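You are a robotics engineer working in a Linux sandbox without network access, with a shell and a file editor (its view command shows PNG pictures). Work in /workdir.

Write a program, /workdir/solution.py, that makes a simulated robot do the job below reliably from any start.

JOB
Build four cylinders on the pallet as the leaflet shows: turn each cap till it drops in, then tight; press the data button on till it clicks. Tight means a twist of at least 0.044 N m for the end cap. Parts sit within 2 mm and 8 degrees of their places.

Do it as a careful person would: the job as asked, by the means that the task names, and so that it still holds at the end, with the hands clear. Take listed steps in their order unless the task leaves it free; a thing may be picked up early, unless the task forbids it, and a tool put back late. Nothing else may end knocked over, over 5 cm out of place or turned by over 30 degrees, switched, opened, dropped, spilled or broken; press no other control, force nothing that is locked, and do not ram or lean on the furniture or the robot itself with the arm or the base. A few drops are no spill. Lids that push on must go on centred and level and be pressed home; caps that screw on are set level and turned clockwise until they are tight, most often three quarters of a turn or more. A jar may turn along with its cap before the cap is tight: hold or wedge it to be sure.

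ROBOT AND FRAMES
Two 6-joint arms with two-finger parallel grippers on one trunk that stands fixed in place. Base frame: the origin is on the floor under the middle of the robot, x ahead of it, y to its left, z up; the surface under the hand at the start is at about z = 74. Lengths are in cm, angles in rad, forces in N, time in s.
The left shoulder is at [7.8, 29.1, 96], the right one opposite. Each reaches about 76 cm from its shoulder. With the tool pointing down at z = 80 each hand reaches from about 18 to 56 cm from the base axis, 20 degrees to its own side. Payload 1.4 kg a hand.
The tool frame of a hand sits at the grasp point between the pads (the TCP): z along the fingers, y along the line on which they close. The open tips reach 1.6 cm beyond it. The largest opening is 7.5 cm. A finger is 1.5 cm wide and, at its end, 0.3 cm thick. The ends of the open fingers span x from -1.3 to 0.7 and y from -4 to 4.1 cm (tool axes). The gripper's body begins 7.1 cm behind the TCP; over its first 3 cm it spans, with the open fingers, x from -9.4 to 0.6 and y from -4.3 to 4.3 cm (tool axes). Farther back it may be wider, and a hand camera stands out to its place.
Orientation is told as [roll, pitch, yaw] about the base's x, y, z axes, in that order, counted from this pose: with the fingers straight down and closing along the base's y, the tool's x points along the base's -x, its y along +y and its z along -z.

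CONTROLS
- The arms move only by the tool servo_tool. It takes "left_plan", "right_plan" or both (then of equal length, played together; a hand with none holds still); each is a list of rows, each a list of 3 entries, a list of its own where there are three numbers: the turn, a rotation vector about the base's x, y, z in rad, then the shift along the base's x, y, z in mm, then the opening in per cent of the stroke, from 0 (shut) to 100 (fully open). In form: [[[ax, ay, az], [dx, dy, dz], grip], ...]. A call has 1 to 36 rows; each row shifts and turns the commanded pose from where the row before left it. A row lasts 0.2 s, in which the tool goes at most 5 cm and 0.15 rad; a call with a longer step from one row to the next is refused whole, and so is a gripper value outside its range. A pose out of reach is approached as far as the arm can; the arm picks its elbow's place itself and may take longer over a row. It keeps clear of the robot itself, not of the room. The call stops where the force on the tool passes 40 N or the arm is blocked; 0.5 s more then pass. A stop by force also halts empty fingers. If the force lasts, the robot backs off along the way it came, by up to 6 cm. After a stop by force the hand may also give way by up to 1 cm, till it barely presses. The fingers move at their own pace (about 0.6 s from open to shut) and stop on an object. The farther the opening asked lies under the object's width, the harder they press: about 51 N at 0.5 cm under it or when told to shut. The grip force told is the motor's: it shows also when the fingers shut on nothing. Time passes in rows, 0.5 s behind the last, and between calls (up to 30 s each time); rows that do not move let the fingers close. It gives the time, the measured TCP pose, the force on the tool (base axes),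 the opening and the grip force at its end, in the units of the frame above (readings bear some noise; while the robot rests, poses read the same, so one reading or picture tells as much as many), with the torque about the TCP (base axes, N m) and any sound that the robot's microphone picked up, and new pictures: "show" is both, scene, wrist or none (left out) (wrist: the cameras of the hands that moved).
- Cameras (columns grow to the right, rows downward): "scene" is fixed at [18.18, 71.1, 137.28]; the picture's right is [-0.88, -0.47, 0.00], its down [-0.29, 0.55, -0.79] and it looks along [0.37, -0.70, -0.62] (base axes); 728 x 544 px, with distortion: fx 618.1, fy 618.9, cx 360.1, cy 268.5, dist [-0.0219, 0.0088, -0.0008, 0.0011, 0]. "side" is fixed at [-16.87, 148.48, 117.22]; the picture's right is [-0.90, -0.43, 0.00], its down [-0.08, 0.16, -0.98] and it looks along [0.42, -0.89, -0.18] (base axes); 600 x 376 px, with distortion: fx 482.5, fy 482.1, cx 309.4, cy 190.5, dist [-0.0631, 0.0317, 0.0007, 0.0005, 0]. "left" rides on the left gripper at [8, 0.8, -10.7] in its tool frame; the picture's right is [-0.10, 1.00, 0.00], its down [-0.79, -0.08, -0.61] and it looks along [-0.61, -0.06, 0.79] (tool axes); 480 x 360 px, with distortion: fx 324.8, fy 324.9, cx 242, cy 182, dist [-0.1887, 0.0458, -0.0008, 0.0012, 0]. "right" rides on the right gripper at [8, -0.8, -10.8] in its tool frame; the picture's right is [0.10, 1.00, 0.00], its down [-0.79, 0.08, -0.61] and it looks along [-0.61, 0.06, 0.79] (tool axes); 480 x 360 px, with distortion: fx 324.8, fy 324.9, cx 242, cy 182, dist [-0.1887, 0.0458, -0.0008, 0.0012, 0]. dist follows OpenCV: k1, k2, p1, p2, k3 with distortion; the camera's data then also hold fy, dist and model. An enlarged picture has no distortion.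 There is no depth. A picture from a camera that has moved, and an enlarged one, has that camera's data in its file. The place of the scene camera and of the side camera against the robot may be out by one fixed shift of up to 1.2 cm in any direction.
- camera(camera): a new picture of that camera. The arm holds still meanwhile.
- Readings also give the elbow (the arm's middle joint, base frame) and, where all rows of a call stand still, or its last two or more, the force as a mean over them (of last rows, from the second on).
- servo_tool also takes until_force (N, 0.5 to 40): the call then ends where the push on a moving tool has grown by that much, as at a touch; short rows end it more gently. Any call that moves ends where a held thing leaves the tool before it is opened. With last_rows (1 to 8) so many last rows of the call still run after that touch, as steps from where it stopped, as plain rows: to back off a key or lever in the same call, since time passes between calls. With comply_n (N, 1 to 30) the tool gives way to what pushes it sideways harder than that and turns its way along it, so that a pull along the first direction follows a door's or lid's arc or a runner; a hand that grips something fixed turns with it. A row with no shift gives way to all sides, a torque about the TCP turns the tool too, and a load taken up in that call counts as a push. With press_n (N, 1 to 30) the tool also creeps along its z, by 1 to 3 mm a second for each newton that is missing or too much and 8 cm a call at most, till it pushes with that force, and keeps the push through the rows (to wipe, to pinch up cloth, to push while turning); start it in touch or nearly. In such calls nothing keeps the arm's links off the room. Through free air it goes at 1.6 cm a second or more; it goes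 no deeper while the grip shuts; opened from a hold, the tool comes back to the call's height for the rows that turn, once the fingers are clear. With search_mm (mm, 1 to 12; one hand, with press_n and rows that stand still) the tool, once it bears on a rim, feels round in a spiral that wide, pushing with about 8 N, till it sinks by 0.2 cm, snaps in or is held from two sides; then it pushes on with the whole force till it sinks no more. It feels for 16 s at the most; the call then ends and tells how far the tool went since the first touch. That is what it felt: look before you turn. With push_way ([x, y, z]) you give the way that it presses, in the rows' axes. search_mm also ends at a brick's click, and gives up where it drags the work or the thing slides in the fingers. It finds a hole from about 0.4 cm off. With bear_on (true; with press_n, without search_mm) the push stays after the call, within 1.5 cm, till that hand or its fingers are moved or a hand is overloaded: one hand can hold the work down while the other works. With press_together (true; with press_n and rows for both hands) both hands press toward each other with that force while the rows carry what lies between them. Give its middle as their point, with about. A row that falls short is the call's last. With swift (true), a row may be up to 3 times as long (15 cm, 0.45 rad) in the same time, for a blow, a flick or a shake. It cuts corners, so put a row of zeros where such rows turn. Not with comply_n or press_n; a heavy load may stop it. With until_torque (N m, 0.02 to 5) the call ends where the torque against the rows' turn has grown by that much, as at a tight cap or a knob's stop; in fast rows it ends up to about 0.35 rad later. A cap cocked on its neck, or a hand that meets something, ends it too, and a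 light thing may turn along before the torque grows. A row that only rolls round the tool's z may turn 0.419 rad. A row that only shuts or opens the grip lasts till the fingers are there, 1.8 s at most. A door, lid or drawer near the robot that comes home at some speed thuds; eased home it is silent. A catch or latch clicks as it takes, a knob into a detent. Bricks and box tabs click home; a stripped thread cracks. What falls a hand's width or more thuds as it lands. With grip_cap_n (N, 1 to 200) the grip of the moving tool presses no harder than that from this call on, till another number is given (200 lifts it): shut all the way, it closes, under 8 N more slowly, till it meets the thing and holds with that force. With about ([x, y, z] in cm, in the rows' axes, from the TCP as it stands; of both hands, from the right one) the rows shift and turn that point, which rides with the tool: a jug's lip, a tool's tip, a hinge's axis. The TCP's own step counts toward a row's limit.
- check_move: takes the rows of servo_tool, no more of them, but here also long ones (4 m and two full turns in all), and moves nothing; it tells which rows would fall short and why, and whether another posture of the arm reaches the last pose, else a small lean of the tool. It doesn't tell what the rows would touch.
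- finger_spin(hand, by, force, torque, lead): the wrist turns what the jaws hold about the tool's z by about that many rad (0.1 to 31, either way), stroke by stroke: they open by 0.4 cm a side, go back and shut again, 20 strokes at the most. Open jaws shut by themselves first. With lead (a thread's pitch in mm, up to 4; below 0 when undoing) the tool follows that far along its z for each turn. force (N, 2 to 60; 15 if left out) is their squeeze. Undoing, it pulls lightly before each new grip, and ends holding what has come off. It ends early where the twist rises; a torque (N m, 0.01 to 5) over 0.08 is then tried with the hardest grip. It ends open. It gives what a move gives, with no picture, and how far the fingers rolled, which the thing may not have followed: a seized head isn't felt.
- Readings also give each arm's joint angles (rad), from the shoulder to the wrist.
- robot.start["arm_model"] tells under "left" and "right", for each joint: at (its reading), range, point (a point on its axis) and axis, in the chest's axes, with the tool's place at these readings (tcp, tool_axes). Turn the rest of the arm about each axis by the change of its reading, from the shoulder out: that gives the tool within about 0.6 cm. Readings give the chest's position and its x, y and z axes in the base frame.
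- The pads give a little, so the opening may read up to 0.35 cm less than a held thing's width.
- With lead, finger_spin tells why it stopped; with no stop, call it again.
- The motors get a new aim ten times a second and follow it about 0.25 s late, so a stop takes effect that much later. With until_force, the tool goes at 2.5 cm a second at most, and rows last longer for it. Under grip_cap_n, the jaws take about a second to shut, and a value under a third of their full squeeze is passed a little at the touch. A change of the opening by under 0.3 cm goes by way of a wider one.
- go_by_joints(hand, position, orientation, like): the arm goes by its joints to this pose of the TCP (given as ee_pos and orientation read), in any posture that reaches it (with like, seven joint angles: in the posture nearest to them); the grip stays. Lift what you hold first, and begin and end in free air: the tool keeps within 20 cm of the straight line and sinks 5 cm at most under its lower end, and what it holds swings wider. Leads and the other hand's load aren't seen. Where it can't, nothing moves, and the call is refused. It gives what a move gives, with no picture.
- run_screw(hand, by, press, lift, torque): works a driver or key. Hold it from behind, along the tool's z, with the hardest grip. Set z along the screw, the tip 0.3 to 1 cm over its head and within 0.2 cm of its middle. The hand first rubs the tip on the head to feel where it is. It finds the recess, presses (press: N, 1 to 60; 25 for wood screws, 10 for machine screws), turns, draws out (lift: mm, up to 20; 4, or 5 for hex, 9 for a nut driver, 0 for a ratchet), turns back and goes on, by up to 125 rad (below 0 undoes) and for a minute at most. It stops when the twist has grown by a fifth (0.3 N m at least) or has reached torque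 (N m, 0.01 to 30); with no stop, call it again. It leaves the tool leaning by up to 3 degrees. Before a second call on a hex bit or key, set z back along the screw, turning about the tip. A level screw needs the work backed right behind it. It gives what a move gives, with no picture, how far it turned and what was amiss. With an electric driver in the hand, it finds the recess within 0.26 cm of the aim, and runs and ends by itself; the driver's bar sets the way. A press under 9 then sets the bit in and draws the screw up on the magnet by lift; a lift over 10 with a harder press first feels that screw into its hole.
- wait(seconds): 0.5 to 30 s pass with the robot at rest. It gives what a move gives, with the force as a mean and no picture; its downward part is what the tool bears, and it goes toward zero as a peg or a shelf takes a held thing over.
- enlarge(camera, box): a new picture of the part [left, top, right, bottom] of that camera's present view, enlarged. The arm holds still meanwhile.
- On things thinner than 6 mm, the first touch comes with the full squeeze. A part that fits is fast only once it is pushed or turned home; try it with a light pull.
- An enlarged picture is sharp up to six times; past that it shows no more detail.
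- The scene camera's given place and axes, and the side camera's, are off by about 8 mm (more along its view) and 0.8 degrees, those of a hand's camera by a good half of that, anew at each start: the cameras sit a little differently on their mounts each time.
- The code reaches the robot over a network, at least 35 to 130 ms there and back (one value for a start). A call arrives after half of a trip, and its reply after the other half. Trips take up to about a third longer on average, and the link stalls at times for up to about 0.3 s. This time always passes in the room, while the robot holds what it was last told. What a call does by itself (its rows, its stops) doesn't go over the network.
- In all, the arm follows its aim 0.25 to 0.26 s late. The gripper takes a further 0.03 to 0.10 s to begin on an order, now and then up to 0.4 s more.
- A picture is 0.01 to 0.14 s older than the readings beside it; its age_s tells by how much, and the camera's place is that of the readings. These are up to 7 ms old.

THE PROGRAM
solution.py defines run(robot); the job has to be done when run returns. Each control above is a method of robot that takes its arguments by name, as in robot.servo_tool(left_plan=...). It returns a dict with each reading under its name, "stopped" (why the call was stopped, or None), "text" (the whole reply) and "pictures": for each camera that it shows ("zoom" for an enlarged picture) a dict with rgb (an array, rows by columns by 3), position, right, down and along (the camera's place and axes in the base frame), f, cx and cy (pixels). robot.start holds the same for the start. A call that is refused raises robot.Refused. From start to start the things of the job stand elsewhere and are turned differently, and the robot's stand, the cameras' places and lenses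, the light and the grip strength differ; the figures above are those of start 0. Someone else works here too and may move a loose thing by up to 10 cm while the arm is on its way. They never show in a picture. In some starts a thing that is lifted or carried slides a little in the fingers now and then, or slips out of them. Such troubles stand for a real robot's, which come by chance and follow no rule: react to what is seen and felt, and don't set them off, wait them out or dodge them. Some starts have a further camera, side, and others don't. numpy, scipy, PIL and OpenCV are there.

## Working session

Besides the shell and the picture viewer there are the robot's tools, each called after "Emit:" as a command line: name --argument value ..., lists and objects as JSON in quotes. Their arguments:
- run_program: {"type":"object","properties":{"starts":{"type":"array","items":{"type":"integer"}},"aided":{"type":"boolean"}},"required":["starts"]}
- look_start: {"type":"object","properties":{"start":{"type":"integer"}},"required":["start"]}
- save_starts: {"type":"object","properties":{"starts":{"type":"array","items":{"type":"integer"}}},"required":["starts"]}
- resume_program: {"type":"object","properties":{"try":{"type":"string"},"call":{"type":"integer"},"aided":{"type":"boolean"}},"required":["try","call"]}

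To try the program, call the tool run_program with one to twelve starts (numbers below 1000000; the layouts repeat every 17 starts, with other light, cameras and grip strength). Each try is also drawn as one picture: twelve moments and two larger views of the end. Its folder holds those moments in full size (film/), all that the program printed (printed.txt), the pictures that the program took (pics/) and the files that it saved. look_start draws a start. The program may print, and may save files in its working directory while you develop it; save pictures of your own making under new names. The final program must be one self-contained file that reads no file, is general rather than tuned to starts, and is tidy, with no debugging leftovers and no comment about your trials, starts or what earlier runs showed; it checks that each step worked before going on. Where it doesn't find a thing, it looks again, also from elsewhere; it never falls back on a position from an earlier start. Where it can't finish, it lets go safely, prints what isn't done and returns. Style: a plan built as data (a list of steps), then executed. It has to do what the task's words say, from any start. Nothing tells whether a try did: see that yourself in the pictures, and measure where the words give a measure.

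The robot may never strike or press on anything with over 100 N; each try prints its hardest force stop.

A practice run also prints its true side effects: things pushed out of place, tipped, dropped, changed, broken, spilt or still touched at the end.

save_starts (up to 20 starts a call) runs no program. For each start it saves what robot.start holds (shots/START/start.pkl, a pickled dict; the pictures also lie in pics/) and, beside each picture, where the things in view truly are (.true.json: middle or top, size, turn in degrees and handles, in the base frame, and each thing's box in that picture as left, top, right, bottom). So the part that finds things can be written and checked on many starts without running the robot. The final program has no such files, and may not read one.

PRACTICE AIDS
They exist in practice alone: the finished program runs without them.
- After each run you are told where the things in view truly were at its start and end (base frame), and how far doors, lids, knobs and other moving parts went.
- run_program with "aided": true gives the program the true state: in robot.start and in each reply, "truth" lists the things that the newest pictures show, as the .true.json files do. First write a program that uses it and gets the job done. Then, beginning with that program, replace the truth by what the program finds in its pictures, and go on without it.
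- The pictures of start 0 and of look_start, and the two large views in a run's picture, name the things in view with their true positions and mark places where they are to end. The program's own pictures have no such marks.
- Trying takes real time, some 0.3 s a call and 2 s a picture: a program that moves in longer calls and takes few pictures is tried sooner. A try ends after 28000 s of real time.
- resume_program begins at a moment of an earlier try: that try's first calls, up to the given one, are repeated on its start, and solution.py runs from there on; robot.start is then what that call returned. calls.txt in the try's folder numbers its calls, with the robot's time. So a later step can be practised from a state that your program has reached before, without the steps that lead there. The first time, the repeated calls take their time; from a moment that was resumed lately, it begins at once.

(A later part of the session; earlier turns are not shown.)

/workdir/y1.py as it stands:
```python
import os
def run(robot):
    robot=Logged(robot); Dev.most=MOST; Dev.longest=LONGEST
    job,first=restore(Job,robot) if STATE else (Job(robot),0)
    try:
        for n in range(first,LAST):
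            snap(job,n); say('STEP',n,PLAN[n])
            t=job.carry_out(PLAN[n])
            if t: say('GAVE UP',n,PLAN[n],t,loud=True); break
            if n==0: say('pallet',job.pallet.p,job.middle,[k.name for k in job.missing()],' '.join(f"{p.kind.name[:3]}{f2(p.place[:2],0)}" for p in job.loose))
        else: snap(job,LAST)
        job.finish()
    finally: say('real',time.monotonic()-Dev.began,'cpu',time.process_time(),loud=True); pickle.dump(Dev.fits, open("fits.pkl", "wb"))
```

```bash
cd /workdir && sed -n 1,330p src/e_job.py
```

```text
# ----------------------------------------------------------------------------------------- job

# Poses of the left hand as Hand.polar gives them; those of the right hand are their mirror images.
PARK = (19.0, 0.55, 100.0, -0.25, 0.19)
LOOKOUTS = ((24.0, -0.45, 100.0, 0.0, 0.3), (24.0, -0.7, 101.0, 0.0, -0.05),
            (20.0, 0.0, 101.0, 0.0, 0.0), (38.0, -0.3, 99.0, 0.0, 0.3), (38.0, -0.8, 97.0, 0.0, 0.15))
TIGHT = 0.044                              # N m
THREAD = 0.8                               # how far a cap turns from dropping in to its stop
SUNK = 0.2                                 # a cap that stands no higher over its seat has dropped in
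ATTEMPTS = 6


class Job:
    """What is known of the table, and the moves that the steps of the plan are made of."""

    def __init__(self, robot):
        self.hands = [Hand(robot, side) for side in ("left", "right")]
        self.scene = Eye(robot, "scene")
        self.pallet = None                             # its pose
        self.tapes = np.zeros(len(MIDDLES))            # the tape scores of all views of it
        self.filled = [[] for _ in range(PIN + 1)]     # the kinds that sit at each place
        self.loose = []
        self.stands = []                               # wherever a part has stood on the table
        self.mirages = []                              # sightings that a closer look did not bear out
        self.attempt = 0                               # how often the present step has failed
        self.tried = []                                # (hand, point, yaw) of the present step's attempts
        self.taken_from = None                         # where the part that is held stood
        self.unseen = None                             # a place on which its last part did not show
        self.busy = None                               # the hand that is not parked

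    # ---- finding things

    @property
    def middle(self):
        """The y midway between the two yellow tapes; the pallet's, if they have not shown."""
        return MIDDLES[self.tapes.argmax()] if self.tapes.max() > 0.08 else self.pallet.p[1]

    def missing(self):
        """The kinds of which more are needed than are known."""
        known = [part.kind for part in self.loose] + sum(self.filled, [hand.kind for hand in self.hands])
        return [kind for kind in KINDS if known.count(kind) < kind.count]

    def viewpoints(self):
        """Yields cameras, each after it has got a new view of the table."""
        for lookout in LOOKOUTS:
            for hand in sorted(self.hands, key=lambda hand: hand is not self.busy):
                self.take_over(hand)
                hand.travel(hand.mirrored(*lookout), None if hand.kind else STROKE)
                yield hand
            if lookout is LOOKOUTS[0]:
                self.take_over(None)
                yield self.scene

    def survey(self, enough):
        """Looks for the pallet and the missing parts from one viewpoint after another."""
        found = False
        for rank, eye in enumerate(self.viewpoints()):
            pallet = self.find_pallet(eye)
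            if pallet and not found:
                self.pallet, found = pallet, True
            if found:
                self.scan(eye, pallet, 0.82 if rank < 5 else 0.7)
                if enough():
                    return
        if not found:
            raise Trouble("the pallet was not found")

    def find_pallet(self, eye):
        """The pallet's pose as this camera sees it, or None."""
        area, facing = ((around(self.pallet.p, 16.0), self.pallet.R[:, 0]) if self.pallet
                        else (WORK_AREA, heading(0.0)))
        shot = eye.look()
        match = eye.find_pallet(shot, self.filled, area, facing)
        if not match.good():
            return None
        pallet, shot.camera = eye.level(match.pose, PLATE), eye.camera
        self.tapes += tape_scores(shot, pallet)
        return pallet

    def scan(self, eye, pallet, least):
        """Goes over the camera's view piece by piece and notes the missing parts that match so well."""
        shift = self.pallet.p - (pallet or self.pallet).p      # all sightings are lined up by the pallet
        tried, screen = [], pallet_screen(self.pallet.shifted(-shift), self.filled)
        area = [(max(WORK_AREA[0][0], self.pallet.p[0] - 32.0), self.pallet.p[0] + 27.0),
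                (self.pallet.p[1] - 48.0, self.pallet.p[1] + 48.0)]
        for middle in itertools.product((0.5, 0.2, 0.8), repeat=2):
            if not self.missing():
                break
            shot = eye.enlarge(eye.size * middle, 0.4 * eye.size[0])
            for kind in self.missing():
                for place in candidates(shot, kind, area):
                    if any(other is kind and norm(place - seen) < 1.5 for other, seen in tried):
                        continue
                    tried.append((kind, place))
                    match = not self.is_known(kind, place + shift) and eye.examine(shot, kind, place, 1.0, screen)
                    if match and match.good(least):
                        place = eye.grounded(match.pose, pallet is not None) + shift
                        if not self.is_known(kind, place):
                            self.note(kind, place)

    def is_known(self, kind, place):
        """Whether a sighting is on the pallet, at a known part, or has twice proved false."""
        on_pallet = (np.abs((self.pallet.inv() @ place)[:2]) < PLATE_HALF).all()
        known = any(norm((part.place - place)[:2]) < (2 * kind.radius + 1.6 if part.kind is kind else 2.0)
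                    for part in self.loose)
        return on_pallet or known or sum(other is kind and norm((seen - place)[:2]) < 3.2
                                         for other, seen in self.mirages) > 1

    def note(self, kind, place):
        self.loose.append(Loose(kind, place))
        self.stands.append(place)
        return self.loose[-1]

    def spot(self, place, height):
        """The point at this height over the plate in the middle of a pocket, or on the pin."""
        return self.pallet @ np.r_[(POCKETS + ((0.0, 0.0),))[place], height]

    def track_pallet(self, hand, *balls):
        """Fits the pallet anew in the view of a hand that is over it; returns a picture of the balls."""
        spread = [0.5, 0.5, 0.3, 0.01, 0.01, 0.02]
        for radius in (3.0, 6.0):
            shots = [hand.look()] + ([hand.look(*balls)] if balls else [])
            match = fit_pallet(shots[:1], self.filled, self.pallet, spread, 0.35, hand.solids())
            if not match.good(0.7):
                match = max(match, pallet_near(shots[0], self.filled, self.pallet, radius, hand.solids()),
                            key=lambda m: m.quality)
            if match.good(0.6):
                break
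            hand.rest(3)
        else:
            raise Trouble("the pallet is not where it was")
        if balls:
            match = fit_pallet(shots, self.filled, match.pose, spread, 0.15, hand.solids())
        self.pallet = hand.level(match.pose, PLATE)
        shots[-1].camera = hand.camera
        return shots[-1]

    def surround(self, place, kind):
        """What hides the lower edges of a part that sinks into its place."""
        rim = 1.45 if self.filled[place][:1] not in ([], [kind]) else -0.12
        return [drum(Pose(self.spot(place, 0.0)), 3.0, -3.0, 1.7 if kind is CAP else rim)]

    def fit_barrel(self, hand, place, shot, shift=0.0):
        """The match of the barrel of a place, taken to be so far off its seat."""
        guess = Pose(self.spot(place, -POCKET_DEPTH) + shift)
        return fit_part(shot, self.filled[place][0], guess, [0.1, 0.1, 0.1, 0.005, 0.005, 1.0], 0.15,
                        hand.solids() + [drum(self.pallet, 20.0, -3.0, 0.0)])

    def sight(self, hand, place):
        """Looks at a place and at the held part; returns the place's middle at the plate's height."""
        kind = hand.kind
        shot = self.track_pallet(hand, (self.spot(place, 0.8), 2.8), kind.ball(hand.part.p, 0.5))
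        hand.check_hold(shot, self.surround(place, kind))
        if self.filled[place]:
            match = self.fit_barrel(hand, place, shot)
            if match.good(0.6):
                return match.pose.p + UP * POCKET_DEPTH
        return self.spot(place, 0.0)

    # ---- carrying

    def take_over(self, hand):
        """Makes this hand the one that works; the other is parked."""
        if self.busy not in (None, hand):
            self.busy.travel(self.busy.mirrored(*PARK))
        self.busy = hand

    def come_over(self, hand, kind, place, height, yaw, lean, opening=None):
        """Takes the hand to where it holds a part of this kind at a height over the place."""
        self.take_over(hand)
        for _ in range(3):
            above = self.spot(place, height)
            if not hand.reaches(grasp_pose(kind, self.spot(place, kind.seat), yaw, lean), 0.2):
                break
            hand.travel(grasp_pose(kind, above, yaw, lean), opening)
            self.track_pallet(hand)
            if norm(self.spot(place, height) - above) < 1.5:
                return
        raise Trouble("the pallet has moved away")

    def room(self):
        return Room(self.middle, self.pallet, self.filled, self.loose, self.tried)

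    def choose(self, kind, place):
        """The part for this place and its carries, leaving the other places parts that suit them."""
        if not any(part.kind is kind for part in self.loose):
            self.survey(lambda: any(part.kind is kind for part in self.loose))
        parts = [part for part in self.loose if part.kind is kind]
        if not parts:
            raise Trouble(f"no {kind.name} was found")
        room = self.room()
        places = [place] + [step.place for step in PLAN if step.kind is kind and step.place != place
                            and kind not in self.filled[step.place]]
        ends = [self.spot(other, kind.seat) for other in places[:len(parts)]]
        costs = [[min([way.cost for way in room.carries(self.hands, kind, part.place, end)] + [4.0])
                  for part in parts] for end in ends]
        part = parts[linear_sum_assignment(costs)[1][0]]
        inward = unit(np.array([38.0, self.middle, TABLE]) - part.place)
        outward = unit((part.place - self.pallet.p) * [1, 1, 0])
        for doubt in (0.0, inward, outward, 2 * inward, 2 * outward):      # in a tight spot, a closer look decides
            start = part.place + doubt
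            routes = [[way] for way in room.carries(self.hands, kind, start, ends[0])[:1]]
            if not routes or routes[0][0].cost > 2.0:
                for spot in room.free_spots(self.stands, (start + ends[0]) / 2, 4, kind.radius + 2.0):
                    routes += [[first, second] for first in room.carries(self.hands, kind, start, spot)[:1]
                               for second in room.carries(self.hands, kind, spot, ends[0])[:1]]
            if routes:
                part.place = start
                return part, min(routes, key=lambda route: route[-1].cost + 0.3 * route[0].cost + 0.8 * len(route))
        self.loose.remove(part)
        raise Trouble(f"no way was found to carry the {kind.name}")

    def fetch(self, kind, place):
        """Brings a part of this kind to well above the place; returns the hand that holds it."""
        for _ in range(ATTEMPTS + 2):
            part, route = self.choose(kind, place)
            for way in route:
                if not self.pick(way, part):
                    break
                if way is route[-1]:
                    self.tried.append((way.hand, way.to, way.put))
                    self.come_over(way.hand, kind, place, max(kind.mouth + 2.0, 3.6), way.put, way.lean)
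                    return way.hand
                part = self.set_down(way.hand, way.to, way.put, way.lean)
        raise Trouble(f"the {kind.name} could not be taken")

    def pick(self, way, part):
        """Takes the part; False if it stands elsewhere now, so that its carry has to be planned anew."""
        hand, kind = way.hand, part.kind
        self.take_over(hand)
        self.tried.append((hand, part.place, way.take))
        hand.travel(backed_off(grasp_pose(kind, part.place, way.take, way.lean), HOVER), kind.width + GAPE)
        self.loose.remove(part)
        screen = pallet_screen(self.pallet, self.filled)
        for _ in range(2):
            seen = hand.find_part(kind, part.place, screen, [other.place for other in self.loose if other.kind is kind])
            if seen and (norm(seen.p - part.place) > 3.0
                         or not hand.reaches(grasp_pose(kind, seen.p, way.take, way.lean), 0.3)):
                self.note(kind, seen.p)
                return False
            self.taken_from = seen.p if seen else None
            if seen and hand.grasp(kind, seen, way.take, way.lean, screen):
                return True
        self.mirages.append((kind, part.place))
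        raise Trouble(f"the {kind.name} is not where it was seen")

    def set_down(self, hand, spot, yaw, lean):
        """Stands the held part on the table and notes it there."""
        kind = hand.kind
        hand.travel(backed_off(grasp_pose(kind, spot, yaw, lean), HOVER))
        hand.check_hold()
        for height in (1.2, -0.3):
            hand.move(hand.placing(spot + UP * height), pace=1.0)
        place = np.r_[hand.part.p[:2], TABLE]
        hand.release()
        hand.move(backed_off(hand.pose, HOVER), pace=1.5)
        seen = hand.find_part(kind, place, pallet_screen(self.pallet, self.filled))
        if seen is None:
            raise Trouble(f"the {kind.name} was lost in setting it down")
        return self.note(kind, seen.p)

    def put_aside(self, hand):
        """Stands the held part on an open spot that the hand can reach as it holds it."""
        room, lean = self.room(), yaw_and_lean(hand.placing(hand.part.p).R)[1]
        spots = room.free_spots(self.stands, hand.pose.p, 10, hand.kind.radius + 1.2) + [self.taken_from]
        ways = [(room.strain(hand, hand.kind, spot, swing, lean) + 0.05 * rank, swing, tuple(spot))
                for rank, spot in enumerate(spots) for swing in SWINGS]
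        strain, swing, spot = min(ways, default=(np.inf, 0.0, None))
        if strain == np.inf:
            raise Trouble(f"no room was found to put the {hand.kind.name} down")
        self.set_down(hand, np.array(spot), bearing(spot - hand.base) + swing, lean)

    # ---- fitting

    def offset(self, hand, place):
        """How far the held part is from just meeting the rim of its place, by a new look."""
        middle = self.sight(hand, place)
        return hand.part.p - middle - UP * hand.kind.mouth

    def hover(self, hand, place, off, aim, slack, sunk=0.0):
        """Brings the held part from one offset to just over the other; returns where it has got to."""
        clear, swing = 0.4, 1.2
        for slack in slack + 0.015 * np.arange(9):
            miss = off - aim - UP * clear
            goal = hand.placing(hand.part.p - miss * (0.7 if norm(miss[:2]) < 0.15 else 1.0))
            if yaw_and_lean(goal.R)[1] > STEEPEST + 0.15 or not hand.reaches(goal.shifted(UP * swing), 0.0):
                raise Trouble(f"the {hand.kind.name} lies too askew in the fingers")
            hand.dip(goal, swing + sunk, swing)
            off, sunk = self.offset(hand, place), 0.0
            say("hover", hand.kind.name, off, np.degrees(hand.part.axis[:2]), aim)
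            if norm((off - aim)[:2]) < slack and off[2] < 1.4 and hand.part.tilt < 0.04:
                return off
        if norm((off - aim)[:2]) > 0.3 or off[2] > 1.4 or hand.part.tilt > 0.07:
            raise Trouble(f"the {hand.kind.name} could not be held over its place")
        return off

    def try_in(self, hand, place):
        """Centres the held part just over its place and lowers it, till it goes in."""
        kind = hand.kind
        depth = kind.mouth - kind.let_go
        off, drift, sunk = self.offset(hand, place), np.zeros(3), 0.0
        for misses in range(12):
            aim = -drift / (misses + 0.6) + 0.06 * (misses > 3) * heading(2.4 * misses)
            off = self.hover(hand, place, off, aim, 0.07, sunk)
            if kind in PISTONS:                # the fingertips have to stay out of the bore
                depth = np.clip(kind.mouth + hand.lowest - hand.part.p[2] - BARREL_TOP - 0.3, 0.5, depth)
            sunk = max(off[2] + depth, 0.0)
            hand.move(hand.pose.shifted(-UP * sunk), pace=0.4)
            landed = self.offset(hand, place)
            say("peck", kind.name, landed, np.degrees(hand.part.axis[:2]), tr(hand.part.p))
            if landed[2] < -max(0.4 * depth, 0.24):
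                return
            ray = hand.part.p - hand.camera.p  # resting on the rim, it shows exactly where it came down
            drift += np.clip(landed - landed[2] * ray / ray[2] - off, -0.12, 0.12) * [1, 1, 0]
        hand.move(hand.pose.shifted(UP * (sunk + 0.9)), pace=0.8)
        raise Trouble(f"the {kind.name} would not go in")

    def let_go(self, hand, place):
        """Opens the fingers from the part that has gone in, and draws them away."""
        self.filled[place].append(hand.kind)
        width = hand.kind.width
        hand.release()
        if hand.width < hand.opening - 0.3:    # caught in the bore, the fingers would lift the barrel
            hand.open(width + 0.1)
        hand.move(hand.pose.shifted(UP * 3.0), pace=0.8)

    def attend(self, place):
        """Has a hand over a place that is filled; returns it, with the yaw and the lean that suit it."""
```

```bash
cd /workdir && sed -n 331,650p src/e_job.py
```

```text
        kind = self.filled[place][-1]
        home = self.spot(place, kind.seat)
        ways = self.room().carries(self.hands, kind, home, home)
        if not ways:
            raise Trouble(f"the {kind.name} is out of reach")
        way = min(ways, key=lambda way: way.cost - (way.hand is self.busy))
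        self.tried += [(way.hand, home, way.put)] * (kind is not CAP)
        self.come_over(way.hand, kind, place, kind.seat + kind.bite + 3.0, way.put, way.lean, kind.span)
        return way.hand, way.put, way.lean

    def lies(self, kind, place):
        """Yields poses that a part may have on its place: first the likely ones, then the others."""
        likely = [Pose(self.spot(place, height)) for height in np.arange(kind.seat, kind.mouth + 0.35, 0.7)]
        if kind is CAP:                        # a little off the middle, it lies with one side high
            likely += [Pose(self.spot(place, kind.mouth - 0.05) + 0.15 * side, rot(0.095 * np.cross(side, UP)))
                       for side in circle(1.0, 0.0, 6)]
        yield likely
        if kind is CAP:
            yield [Pose(self.spot(place, kind.mouth) + aside) for aside in (*circle(0.6, 0.0, 8), *circle(1.1, 0.0))]

    def inspect(self, hand, place):
        """The pose of the last part of a place, and how high it stands over its seat."""
        kind, matches = self.filled[place][-1], []
        shot = self.track_pallet(hand, (self.spot(place, 1.1), 2.9))
        solids, seat = hand.solids() + self.surround(place, kind), self.spot(place, kind.seat)
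        for guesses in self.lies(kind, place):
            matches += [fit_part(shot, kind, guess, [0.1, 0.1, 0.4, 0.04, 0.04, 1.0], 0.5, solids) for guess in guesses]
            match = max(matches, key=lambda m: m.weight)
            if match.good(0.68):
                break
        say("inspect", kind.name, match.pose.p - seat, np.degrees(match.pose.axis[:2]), match.quality, match.samples, has_its_look(shot, kind, match.pose), tr(seat))
        if not match.good(0.5) or (kind is CAP and not has_its_look(shot, kind, match.pose)):
            if kind is not CAP or self.fit_barrel(hand, place, shot).good(0.6):        # a cap would hide the bore
                self.unseen = place
            raise Trouble(f"the {kind.name} is not seen on its place")
        return match.pose, match.pose.p[2] - seat[2] + kind.radius * max(0.0, match.pose.tilt - 0.03)

    def bear_on(self, hand, place, yaw, lean, load):
        """Presses both fingertips on the last part of a place; returns their pose, its top, the load."""
        kind, axes = self.filled[place][-1], tool_axes(yaw, lean)
        tips = axes @ [np.interp(lean, [-0.05, 0.05], [TIP_FAR, TIP_NEAR]), 0.0, TIP_Z + 0.05]
        top = self.inspect(hand, place)[0] @ (UP * kind.height)
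        hand.dip(Pose(top + UP * 0.8 - tips, axes), 1.2, 1.2)
        top = self.inspect(hand, place)[0] @ (UP * kind.height)
        touch = Pose(top - tips, axes)
        load = min(load, hand.strongest(touch))
        hand.press((touch.shifted(UP * 0.5), 0.0), (touch, 0.0), (touch, load))
        say("pressed", load, hand.pose.p - touch.p, hand.reply[hand.name + "_force"], extra(hand))
        return touch, top, load

    def push(self, place, load):
        """Presses on the last part of a place; returns how high it then stands over its seat."""
        hand, yaw, lean = self.attend(place)
        self.bear_on(hand, place, yaw, lean, load)
        hand.rise(2.5)
        return self.inspect(hand, place)[1]

    def twist(self, hand, place, lean, load):
        """Presses both fingertips on the cap and turns them clockwise.

        Returns how far they went round on the cap, and whether it held them up in the end.
        """
        swing = min(0.6, self.sweep(hand, place, lean)[0] + 0.1)
        touch, top, load = self.bear_on(hand, place, self.facing(hand, place) + swing, lean, load)
        turned, stopped = 0.0, None
        for angle in np.linspace(0.0, 2 * swing, int(2 * swing / 0.33) + 2)[1:]:
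            goal = touch.turned(rot(-UP * angle), top)
            stopped = hand.press((goal, load), pace=0.9, until_torque=np.clip(0.0058 * load, 1.2 * TIGHT, 1.6 * TIGHT))
            say("turned", np.degrees(self.facing(hand, place) + swing - yaw_and_lean(hand.pose.R)[0]), hand.pose.p - goal.p, hand.reply[hand.name + "_force"], hand.reply[hand.name + "_wrist_torque"], tr(top), stopped)
            off = hand.pose.p - goal.p
            if "torque" in (stopped or "") or off[2] < -0.9:               # held up, or off the cap's edge
                break
            turned = angle
            if norm(off[:2]) > (0.9 if stopped else 0.5):                  # the tips must stay on the cap
                break
        hand.rise(2.5)
        return turned, "torque" in (stopped or "")

    def facing(self, hand, place):
        return bearing(self.spot(place, 0.0) - hand.base)

    def sweep(self, hand, place, lean):
        """The swings, in clockwise order, at which the hand can work on the cap of a place."""
        return self.room().sweep(hand, self.spot(place, CAP.seat), min(lean, STEEPEST - 0.01))[1]

    def pinch(self, hand, place, side, lean):
        """Closes the fingers lightly on a barrel and its cap: being equally wide, they line up."""
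        barrel = self.filled[place][0]
        swing, lean = self.room().stance(hand, barrel, self.spot(place, 0.0), side * PI / 4, min(lean, STEEPEST))
        yaw = self.facing(hand, place) + swing
        hand.opening = barrel.width + 2.2
        hand.move(grasp_pose(barrel, self.spot(place, 2.6), yaw, lean), pace=1.8)
        self.track_pallet(hand)
        if not hand.settle(grasp_pose(barrel, self.spot(place, barrel.seat + 0.3), yaw, lean), 0.2):
            raise Trouble("the fingers did not get round the barrel")
        hand.opening = 0.0
        hand.rest(4, grip_cap_n=8.0)
        say("pinched", hand.width, tr(self.spot(place, 0.0)))
        hand.open(barrel.width + 2.2)
        hand.move(hand.pose.shifted(UP * 3.2), pace=1.2)
        say("unpinched", tr(self.spot(place, 0.0)))

    def lay_cap(self, hand, place):
        """Lays the held cap on the middle of its barrel and opens the fingers."""
        off = self.hover(hand, place, self.offset(hand, place), np.zeros(3), 0.1)
        hand.move(hand.pose.shifted(-UP * off[2]), pace=0.4)
        self.filled[place].append(CAP)
        hand.release()
        say("laid", tr(self.spot(place, 0.0)))

    def lift_cap(self, hand, place, cap, yaw, lean, wary):
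        """Takes the cap that lies on a barrel by its rim, and lifts it off; False if that fails."""
        axes = tool_axes(yaw, lean)
        rim = cap @ (UP * CAP.height) - UP * CAP.radius * abs(cap.axis @ axes[:, 1])
        rim[2] = max(rim[2] - 0.22, self.spot(place, BARREL_TOP + 0.3)[2])
        goal = Pose(rim - axes @ [0.3 * np.clip(lean / 0.35, -1, 1), 0.0, TIP_Z + 0.25 * np.tan(abs(lean))], axes)
        hand.opening = CAP.width + GAPE
        if norm(rotvec(axes @ hand.pose.R.T)) > 0.15:
            hand.move(hand.pose.shifted(UP * max(0.0, goal.p[2] + 1.6 - hand.pose.p[2])),
                      goal.shifted(UP * 1.6), pace=1.8)
            self.track_pallet(hand)
        floor = goal.p[2] - rim[2] + self.spot(place, BARREL_TOP + 0.25)[2]    # lower, they grip the barrel too
        for _ in range(3):
            if hand.settle(goal):
                hand.opening = CAP.width - 0.6
                hand.rest(4, grip_cap_n=CAP.squeeze)
                say("regrip", hand.width, hand.pose.p - goal.p, hand.pose.p[2] - floor + 0.25, tr(self.spot(place, 0.0)))
                missed = hand.width < CAP.width - 0.3
                if not missed and hand.pose.p[2] > floor:
                    return self.raise_cap(hand, place, cap, wary)
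                goal = goal.shifted(UP * (-0.06 if missed else 0.08))
                hand.open(CAP.width + GAPE)
        return False

    def raise_cap(self, hand, place, cap, wary):
        """Lifts the gripped cap a little; if wary and the barrel comes along, sets both back (False)."""
        start = hand.pose
        hand.kind, hand.grip = CAP, start.inv() @ cap
        hand.move(start.shifted(UP * 1.1), pace=0.5)
        say("lifted", hand.width, tr(self.spot(place, 0.0)))
        if wary:
            shot = hand.look((self.spot(place, 1.1), 2.9))
            stays, hangs = (self.fit_barrel(hand, place, shot, shift) for shift in (0.0, hand.pose.p - start.p))
            say("along", stays.quality, stays.samples, hangs.quality, hangs.samples, hand.pose.p - start.p, hangs.pose.p - stays.pose.p)
            if hangs.good(max(0.6, stays.quality + 0.24)):
                hand.move(start, pace=0.4)
                hand.release()
                return False
        self.filled[place].pop()
        return True

    # ---- the steps

    def prepare(self, step):
        for hand in self.hands:
            hand.travel(hand.mirrored(*PARK))
        for hand in self.hands:
            hand.calibrate([hand.mirrored(*pose) for pose in (PARK,) + LOOKOUTS[:3]])
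            hand.travel(hand.mirrored(*PARK))
        self.pallet = self.find_pallet(self.scene)
        self.survey(lambda: not self.missing())

    def set_in(self, step):
        kind, place = step.kind, step.place
        if kind in self.filled[place]:
            hand = self.attend(place)[0]
        else:
            hand = self.fetch(kind, place)
            self.try_in(hand, place)
            self.let_go(hand, place)
        play = 0.15 + 0.25 * (kind.mouth - kind.seat)
        if self.inspect(hand, place)[1] > play and self.push(place, 5.0) > play:
            raise Trouble(f"the {kind.name} does not sit home")

    def press_home(self, step):
        for load in (10.0, 18.0, 26.0):
            if self.push(step.place, load) < 0.1 and any(hand.clicked for hand in self.hands):
                return
        raise Trouble("the data button did not click")

    def turn_in(self, step):
        """Tries the cap on its barrel, a twelfth of a turn farther each time, till it drops in."""
        place = step.place
        if CAP in self.filled[place]:
            hand, _, lean = self.attend(place)
        else:
            hand = self.fetch(CAP, place)
            lean = yaw_and_lean(hand.pose.R)[1]
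            self.lay_cap(hand, place)
        sweep, lifted = self.sweep(hand, place, lean), True
        for _ in range(12):
            cap, height = self.inspect(hand, place)
            swing = wrap(yaw_and_lean(hand.pose.R)[0] - self.facing(hand, place))
            if height > SUNK and cap.tilt > 0.045 and norm((cap.p - self.spot(place, 0.0))[:2]) < 0.6:
                hand.move(hand.pose.shifted(UP * 2.0), pace=1.2)
                for side in (1, -1) if swing > 0 else (-1, 1):
                    self.pinch(hand, place, side, lean)
                cap, height = self.inspect(hand, place)
                swing = wrap(yaw_and_lean(hand.pose.R)[0] - self.facing(hand, place))
            if height <= SUNK:
                hand.move(hand.pose.shifted(UP * 2.0), pace=1.2)
                return
            # The cap is the same every four notches, so three notches back are as one onward.
            start, end = min(zip(sweep, np.roll(sweep, -1) if len(sweep) == 4 else sweep[1:]),
                             key=lambda turn: 0.02 * abs(turn[0] - swing) + (cap.tilt > 0.045)
                             * abs(cap.axis @ heading(self.facing(hand, place) + turn[0] + PI / 2)))
            lifted = self.lift_cap(hand, place, cap, self.facing(hand, place) + start, lean, wary=lifted)
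            if lifted:
                raised = hand.pose.shifted(UP * 0.6)
                hand.move(raised, raised.turned(rot(UP * (end - start)), hand.part.p), pace=1.5)
                self.lay_cap(hand, place)
        raise Trouble("the end cap would not drop in")

    def tighten(self, step):
        """Turns the cap till it has twice in a row held the fingers up with more twist than is asked.

        A stretched arm feels that badly; there the fingertips go on till they must have slipped.
        """
        if self.attempt:                       # after trouble, the cap may no longer be in
            self.turn_in(step)
        hand, _, lean = self.attend(step.place)
        turned, holds = 0.0, 0
        for load in (14.0,) * 8 + (17.0,) * 4:
            angle, held = self.twist(hand, step.place, lean, load)
            turned, holds = turned + angle, (holds + 1) * held
            if holds == 2 or turned > 5 * THREAD:
                break
        else:
            raise Trouble("the end cap did not get tight")
        if self.inspect(hand, step.place)[1] > SUNK:
            raise Trouble("the end cap has come out of its barrel")

    # ---- going through the plan

    def get_clear(self, hand):
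        """Opens the fingers from anything but a part that they rightly hold, and lifts the hand."""
        if not hand.holds():
            hand.kind, hand.opening = None, max(hand.opening, hand.width + 1.0)
        hand.rest(3)
        hand.rise(np.clip(CRUISE - hand.pose.p[2], 0.0, 5.0))

    def empty(self, hand):
        if hand.kind:
            self.take_over(hand)
            self.put_aside(hand)

    def recover(self):
        """After trouble: gets the working hand clear and empty, and looks the table over again."""
        if self.busy:
            self.get_clear(self.busy)
        place, self.unseen = self.unseen, None
        kind = None if place is None else self.filled[place].pop()
        try:
            self.survey(lambda: not self.missing())
        finally:
            if kind in self.missing():         # as it has not turned up on the table, it is there after all
                self.filled[place].append(kind)
        for hand in self.hands:
            self.empty(hand)

    def carry_out(self, step):
        """Does a step, recovering from trouble a few times; returns the last trouble, or None."""
        trouble, self.tried = None, []
        for self.attempt in range(ATTEMPTS):
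            try:
                if trouble:
                    self.recover()
                return step.action(self, step)
            except Trouble as raised:
                trouble = raised
                print(f"{step}: {trouble}")
                say("TROUBLE", trouble)
        return trouble

    def finish(self):
        """Puts down whatever is still held and parks the hands."""
        for hand in sorted(self.hands, key=lambda hand: hand is not self.busy):
            for tidy in (self.get_clear, self.empty, lambda hand: hand.travel(hand.mirrored(*PARK))):
                try:
                    tidy(hand)
                except Trouble as trouble:
                    print(f"in clearing up: {trouble}")


@dataclass(frozen=True)
class Step:
    action: object
    kind: Kind = None
    place: int = None

    def __str__(self):
        if self.kind is None:
            return "find the pallet and the parts"
        return f"{self.kind.name} on the pin" if self.place == PIN else f"{self.kind.name} at pocket {self.place + 1}"


BARRELS = (WIDE_BARREL, WIDE_BARREL, NARROW_BARREL, NARROW_BARREL)
PISTONS = (LARGE_PISTON, LARGE_PISTON, SMALL_PISTON, SMALL_PISTON)
FAR_FIRST = (0, 2, 3, 1)
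PLAN = ([Step(Job.prepare), Step(Job.set_in, BUTTON, PIN), Step(Job.press_home, BUTTON, PIN)]
        + [Step(Job.set_in, BARRELS[pocket], pocket) for pocket in FAR_FIRST]
        + [Step(Job.set_in, PISTONS[pocket], pocket) for pocket in FAR_FIRST]
        + [Step(Job.set_in, SPRING, pocket) for pocket in FAR_FIRST]
        + [Step(action, CAP, pocket) for pocket in FAR_FIRST for action in (Job.turn_in, Job.tighten)])


def run(robot):
    job, steps = Job(robot), list(PLAN)
    while steps and job.carry_out(steps[0]) is None:
        steps.pop(0)
    job.finish()
    if steps:
        print("Not done: " + "; ".join(str(step) for step in steps))
```

```bash
cd /workdir && ls runs | sed 's/_start.*//' | sort | uniq -c | tail -22 | tr '\n' ' '; echo; for d in runs/04*; do echo "$d: $(grep -h -E '^(end cap|spring|large piston|small piston|wide-bore|narrow-bore|data button|find the|Not done|in clearing)' $d/printed.txt | cut -c1-110 | tr '\n' '|')"; done | grep -v ': $'
```

```text
      1 028       1 029       2 030       4 031       1 032       6 033       1 034       1 035       1 036       1 037       1 038       1 039      12 040       1 041       4 042      12 043      12 044       1 045       1 046      12 047      12 048      12 049 
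runs/040_start17: large piston at pocket 2: the large piston would not go in|large piston at pocket 2: the large piston would not go in|end cap at pocket 1: the end cap did not get tight|end cap at pocket 1: the end cap did not get tight|end cap at pocket 1: the end cap is not seen on its place|end cap at pocket 1: the end cap did not get tight|
runs/040_start19: end cap at pocket 1: the fingers did not get round the barrel|end cap at pocket 1: the end cap is out of reach|end cap at pocket 1: the end cap is out of reach|end cap at pocket 1: the end cap is out of reach|
runs/040_start21: narrow-bore barrel at pocket 4: no way was found to carry the narrow-bore barrel|narrow-bore barrel at pocket 4: no way was found to carry the narrow-bore barrel|narrow-bore barrel at pocket 4: no way was found to carry the narrow-bore barrel|narrow-bore barrel at pocket 4: no way was found to carry the narrow-bore barrel|
runs/040_start24: large piston at pocket 1: the pallet is not where it was|large piston at pocket 1: no room was found to put the large piston down|large piston at pocket 1: no room was found to put the large piston down|large piston at pocket 1: no room was found to put the large piston down|in clearing up: no room was found to put the large piston down|
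runs/040_start25: large piston at pocket 1: the large piston is not where it was seen|large piston at pocket 2: the large piston would not go in|spring at pocket 2: the spring is not seen on its place|spring at pocket 2: the spring is not seen on its place|spring at pocket 2: the spring is not seen on its place|spring at pocket 2: the spring is not seen on its place|
runs/040_start26: small piston at pocket 3: the small piston is not where it was seen|small piston at pocket 3: no way was found to carry the small piston|small piston at pocket 3: no way was found to carry the small piston|small piston at pocket 3: no way was found to carry the small piston|
runs/040_start27: data button on the pin: the data button is not where it was seen|large piston at pocket 2: the large piston would not go in|end cap at pocket 3: the end cap is not where it was seen|end cap at pocket 3: the end cap is not where it was seen|end cap at pocket 3: the end cap is not where it was seen|
runs/040_start28: large piston at pocket 2: the large piston is not seen in the fingers|spring at pocket 3: the spring would not go in|end cap at pocket 2: the fingers did not get round the barrel|
runs/040_start29: wide-bore barrel at pocket 1: the pallet is not where it was|narrow-bore barrel at pocket 3: the pallet has moved away|small piston at pocket 4: the small piston would not go in|end cap at pocket 1: the end cap is not seen on its place|end cap at pocket 4: the pallet is not where it was|end cap at pocket 4: the pallet is not where it was|end cap at pocket 4: the pallet is not where it was|end cap at pocket 4: the pallet is not where it was|end cap at pocket 4: the pallet is not where it was|
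runs/040_start31: narrow-bore barrel at pocket 4: the narrow-bore barrel is not where it was seen|narrow-bore barrel at pocket 4: the narrow-bore barrel is not where it was seen|narrow-bore barrel at pocket 4: the narrow-bore barrel is not where it was seen|small piston at pocket 3: the small piston is not where it was seen|
runs/040_start32: data button on the pin: the data button is not seen on its place|data button on the pin: the data button is not seen on its place|data button on the pin: the data button is not seen on its place|data button on the pin: the data button is not seen on its place|
runs/040_start33: narrow-bore barrel at pocket 3: the narrow-bore barrel is not where it was seen|end cap at pocket 1: the end cap is not where it was seen|end cap at pocket 2: the end cap is not where it was seen|end cap at pocket 2: the end cap is not where it was seen|end cap at pocket 2: the end cap is not where it was seen|end cap at pocket 2: the end cap is not where it was seen|
runs/042_start36: end cap at pocket 1: the end cap did not get tight|end cap at pocket 1: the end cap did not get tight|end cap at pocket 1: the end cap did not get tight|
runs/042_start38: find the pallet and the parts: the right hand's camera does not show its fingers|find the pallet and the parts: the right hand's camera does not show its fingers|find the pallet and the parts: the right hand's camera does not show its fingers|find the pallet and the parts: the right hand's camera does not show its fingers|find the pallet and the parts: the right hand's camera does not show its fingers|find the pallet and the parts: the right hand's camera does not show its fingers|
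runs/042_start44: end cap at pocket 1: the end cap is not where it was seen|end cap at pocket 1: the end cap is not where it was seen|
runs/043_start46: spring at pocket 3: the spring is not where it was seen|end cap at pocket 1: the end cap is not where it was seen|
runs/043_start48: small piston at pocket 3: the small piston is not where it was seen|small piston at pocket 3: the small piston is not seen on its place|small piston at pocket 3: the small piston is not where it was seen|small piston at pocket 4: no small piston was found|small piston at pocket 4: no small piston was found|small piston at pocket 4: no small piston was found|small piston at pocket 4: no small piston was found|small piston at pocket 4: the small piston is not where it was seen|
runs/043_start50: end cap at pocket 3: the end cap is not seen in the fingers|
runs/043_start55: small piston at pocket 3: the small piston is not where it was seen|
runs/043_start61: end cap at pocket 2: the fingers did not get round the end cap|
runs/044_start52: end cap at pocket 1: the end cap is not seen on its place|end cap at pocket 1: the end cap is not where it was seen|end cap at pocket 1: the end cap could not be held over its place|
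runs/044_start57: wide-bore barrel at pocket 1: the wide-bore barrel is not where it was seen|
runs/044_start59: wide-bore barrel at pocket 1: the wide-bore barrel is not where it was seen|wide-bore barrel at pocket 1: the wide-bore barrel would not go in|end cap at pocket 2: no way was found to carry the end cap|
runs/047_start69: large piston at pocket 1: the large piston is not where it was seen|
runs/047_start73: wide-bore barrel at pocket 2: the fingers did not get round the wide-bore barrel|large piston at pocket 1: the large piston is not where it was seen|large piston at pocket 1: the large piston would not go in|
runs/047_start75: spring at pocket 4: the spring is not where it was seen|
runs/047_start76: end cap at pocket 2: the left arm was stopped: out of reach|
runs/047_start83: large piston at pocket 1: the large piston is not where it was seen|
runs/047_start84: end cap at pocket 1: the end cap is not where it was seen|
runs/048_start89: end cap at pocket 1: the end cap is not seen in the fingers|end cap at pocket 4: the end cap is not seen on its place|
runs/048_start91: data button on the pin: the fingers did not get round the data button|
runs/048_start93: spring at pocket 4: the spring is not where it was seen|spring at pocket 2: the spring is not where it was seen|
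runs/048_start95: small piston at pocket 4: the small piston would not go in|
runs/048_start99: spring at pocket 3: the spring lies too askew in the fingers|end cap at pocket 2: the left arm was stopped: stopped in row 14 (left hand): the held thing left the tool; th|
runs/049_start100: small piston at pocket 4: the small piston is not in the fingers|small piston at pocket 4: the fingers did not get round the small piston|
runs/049_start108: data button on the pin: the fingers did not get round the data button|end cap at pocket 3: the end cap is not seen on its place|
```

```bash
cd /workdir && cat dev.py mk.sh build.py sm.py
```

```text
# ======================================================================= DEVELOPMENT ONLY
import pickle, base64, time, sys
class Watchdog(BaseException): pass
class Dev:
    most = 300; longest = 1500; began = time.monotonic()
    calls = CALL0; t = 0.0; log = open("log.txt", "w"); snaps = {}; fits = []; robot = None; truth = None; places = []
def f2(v, n=2): return str(np.round(np.asarray(v, float), n).tolist()).replace(" ", "")
def say(*a, loud=False):
    line = f"[{Dev.calls} {Dev.t:.0f}s] " + " ".join(f2(x) if isinstance(x, (np.ndarray, float, np.floating)) else str(x) for x in a)
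    Dev.log.write(line + "\n"); Dev.log.flush()
    if loud: print(line)
class Logged:
    def __init__(s, robot): s.r = robot; s.start = robot.start; s.Refused = robot.Refused; Dev.truth = robot.start.get("truth")
    def __getattr__(s, name):
        def call(**kw):
            if Dev.calls - CALL0 > Dev.most or time.monotonic() - Dev.began > Dev.longest: raise Watchdog("WATCHDOG")
            r = getattr(s.r, name)(**kw); Dev.calls += 1; Dev.t = r.get("t", Dev.t); Dev.truth = r.get("truth", Dev.truth)
            for h in ("left", "right"):
                if h + "_plan" in kw or kw.get("hand") == h:
                    p = kw.get(h + "_plan", [[[0] * 3] * 3]); extra = [l for l in r["text"].split("\n") if not l.startswith(("t:", "left_", "right_", "chest", "left j", "right j", "truth"))]
                    say("   ", h[0], len(p), "d", np.sum([x[1] for x in p], 0) / 10, "w", np.sum([x[0] for x in p], 0), "->", f2(r[h + "_ee_pos"]), "F", f2(r.get(h + "_mean force", r[h + "_force"]), 1), "T", f2(r[h + "_wrist_torque"]),
                        "g", r[h + "_grip_width"], r[h + "_grasp_force"], {k: v for k, v in kw.items() if "plan" not in k} or "", " | ".join(extra)[:400])
            for t in things():
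                c = np.array(t["centre"]); key = t["name"]
                if any(k in key for k in ("barrel", "piston", "spring", "cap", "data", "pallet")) and (c[2] < 75.45 or "pallet" in key or t.get("tilt", 0) > 25):
                    if not any(k == key and norm(c - p) < 1.0 for k, p in Dev.places): Dev.places.append((key, c)); say("PLACE", key, c, t.get("tilt"))
            if name == "enlarge": r["pictures"]["zoom"]["call"] = Dev.calls
            return r
        return call
_shot_init = Shot.__init__
def _si(s, picture, camera): _shot_init(s, picture, camera); s.call = picture.get("call", 0)
Shot.__init__ = _si
def overlay(shot, name, *items, k=2):
    im = cv2.resize(shot.rgb, None, fx=k, fy=k).astype(np.uint8)[:, :, ::-1].copy()
    for outline, pose, solids, image in items:
        pts, px, n, c = visible_part(shot, outline, pose, solids)
        if len(px):
            d = nearest_edges(shot.rgb if image is None else image, px, n, c, 2.5)
            for a, e in zip(px, d): cv2.circle(im, tuple(int(q) for q in (a * k + (k - 1) / 2).round()), k, (255, 255, 0) if abs(e) < 1.1 else (255, 0, 255), -1)
    cv2.imwrite(f"o{shot.call:03d}_{name}.jpg", im)
_fit_part, _fit_pallet = fit_part, fit_pallet
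def fit_part(shot, kind, guess, spread, radius, solids=()):
    m = _fit_part(shot, kind, guess, spread, radius, solids)
    say("  fit", shot.call, kind.name, m.pose.p, "moved", m.pose.p - guess.p, "tilt", f2(np.degrees(m.pose.axis[:2]), 1), "q", m.quality, m.samples)
    Dev.fits.append(dict(call=shot.call, kind=kind.name, cam=(shot.camera.p, shot.camera.R), pose=(m.pose.p, m.pose.R), guess=(guess.p, guess.R), spread=spread, radius=radius, solids=list(solids), q=m.quality))
    if OVERLAYS: overlay(shot, kind.name.replace(" ", "_"), (kind.outline(m.pose.inv() @ shot.camera.p), m.pose, kind.solids(m.pose) + list(solids), None))
    return m
def fit_pallet(shots, filled, guess, spread, reach, solids=()):
    m = _fit_pallet(shots, filled, guess, spread, reach, solids); shot = shots[0]
    say("  fit", shot.call, "pallet", m.pose.p, "moved", m.pose.p - guess.p, "yaw", np.degrees(bearing(m.pose.R[:, 0])), "tilt", f2(np.degrees(m.pose.axis[:2]), 1), "q", m.quality, m.samples)
    Dev.fits.append(dict(call=shot.call, kind="pallet", cam=(shot.camera.p, shot.camera.R), pose=(m.pose.p, m.pose.R), guess=(guess.p, guess.R), spread=spread, radius=reach, solids=list(solids), q=m.quality, filled=[[k.name for k in f] for f in filled]))
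    if OVERLAYS: overlay(shot, "pallet", (pallet_outline(filled, m.pose.inv() @ shot.camera.p), m.pose, pallet_solids(m.pose, filled) + list(solids), None))
    return m
def _pack(o):
    if isinstance(o, Kind): return ("K", o.name)
    if isinstance(o, Hand): return int(o.name == "right")
    if isinstance(o, Pose): return ("P", o.p, o.R)
    if isinstance(o, list): return [_pack(x) for x in o]
    if isinstance(o, tuple): return ("T", [_pack(x) for x in o])
    if isinstance(o, dict): return {k: _pack(v) for k, v in o.items() if k not in ("robot", "reply", "hands", "scene") and not callable(v)}
    if o.__class__.__name__ == "Loose": return ("L", _pack(dict(o.__dict__)))
    return o
def _unpack(o):
    if isinstance(o, tuple):
        if o[0] == "K": return next(k for k in KINDS if k.name == o[1])
        if o[0] == "P": return Pose(o[1], o[2])
        if o[0] == "L": return Loose(**_unpack(o[1]))
        return tuple(_unpack(x) for x in o[1])
    if isinstance(o, list): return [_unpack(x) for x in o]
    if isinstance(o, dict): return {k: _unpack(v) for k, v in o.items()}
    return o
def snap(job, label=""):
    Dev.snaps[Dev.calls] = (label, _pack(dict(job.__dict__)), [_pack(dict(h.__dict__)) for h in job.hands], _pack(dict(job.scene.__dict__))); say("SNAP", label)
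    pickle.dump(Dev.snaps, open("snaps.pkl", "wb")); pickle.dump(Dev.fits, open("fits.pkl", "wb"))
def restore(cls, robot):
    label, j, hs, sc = pickle.loads(base64.b64decode(STATE))
    job = cls.__new__(cls); job.__dict__.update(_unpack(j)); job.hands = []
    for d in hs:
        h = Hand.__new__(Hand); h.__dict__.update(_unpack(d)); h.robot = robot; job.hands.append(h)
    job.scene = Eye.__new__(Eye); job.scene.__dict__.update(_unpack(sc)); job.scene.robot = robot
    job.busy = None if job.busy is None else job.hands[job.busy]
    r = robot.r.wait(seconds=0.5); Dev.calls += 1
    for h in job.hands: h.note(r)
    return job, label
def things():
    T = Dev.truth or []; return T['things'] if isinstance(T, dict) else T
def tr(near):
    return ' '.join(f"{t['name'].split()[-1]} {t['centre'][0]},{t['centre'][1]} z{t['centre'][2]} y{t['yaw']:.0f} t{t['tilt']}" for t in things() if norm(np.array(t['centre'][:2]) - near[:2]) < 2.9 and t['centre'][2] > 77 and ('cap' in t['name'] or 'barrel' in t['name']))
def extra(h): return ' | '.join(l for l in h.reply['text'].split('\n') if not l.startswith(("t:", "left_", "right_", "chest", "left j", "right j", "truth")))[:250]
_level = Hand.level
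def _lv(h, seen, z):
    r = _level(h, seen, z); q = h.reply[h.name + "_joint angles"]
    say("  level", h.name[0], "q", f2(q, 3), "offs", f2(np.degrees(h.offsets), 1), "skew", f2(np.degrees(rotvec(h.skew)), 2), "sag", h.sag, "P" if z == PLATE else "T"); return r
Hand.level = _lv
# mk.sh LAST MOST LONGEST [RUN CALL]
( echo "LAST=$1; MOST=$2; LONGEST=$3"; cat y1.py ) > x.py; shift 3; python3 build.py x.py "$@" noov
"""build.py final | build.py exp.py [RUN CALL] [noov]"""
import sys,glob,pickle,base64
src=''.join(open(f).read() for f in sorted(glob.glob('/workdir/src/[a-z]_*.py')))
open('/workdir/solution.py','w').write('def run(robot): print("BUILD FAILED")\n'); a=sys.argv[1:]
ov='noov' not in a; a=[x for x in a if x!='noov']
import re
if a[0]=='final': src=re.sub(r'(?m)^ *say\(.*\n','',src)
else:
    state,call='',0
    if len(a)>1:
        S=pickle.load(open(sorted(glob.glob(f'/workdir/runs/{a[1]}*/snaps.pkl'),key=len)[0],'rb')); call=int(a[2]); state=base64.b64encode(pickle.dumps(S[call])).decode(); print('resume',S[call][0])
    src+=f'\nSTATE="{state}"\nCALL0={call}\nOVERLAYS={ov}\n'+open('/workdir/dev.py').read()+open(a[0]).read()
compile(src,'s','exec'); open('/workdir/solution.py','w').write(src)
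import sys,glob,re
for r in sys.argv[1].split(','):
    pat=re.compile(sys.argv[2] if len(sys.argv)>2 else 'STEP|peck|inspect|pressed|turned|TROUBLE|real')
    for d in sorted(glob.glob(f'/workdir/runs/{r}*')):
        print(d)
        for l in open(d+'/log.txt'):
            if pat.search(l): print(re.sub(r' \d+s\]',']',l.rstrip())[:int(sys.argv[3]) if len(sys.argv)>3 else 170].replace('-bore barrel','').replace(' piston','P'))
```

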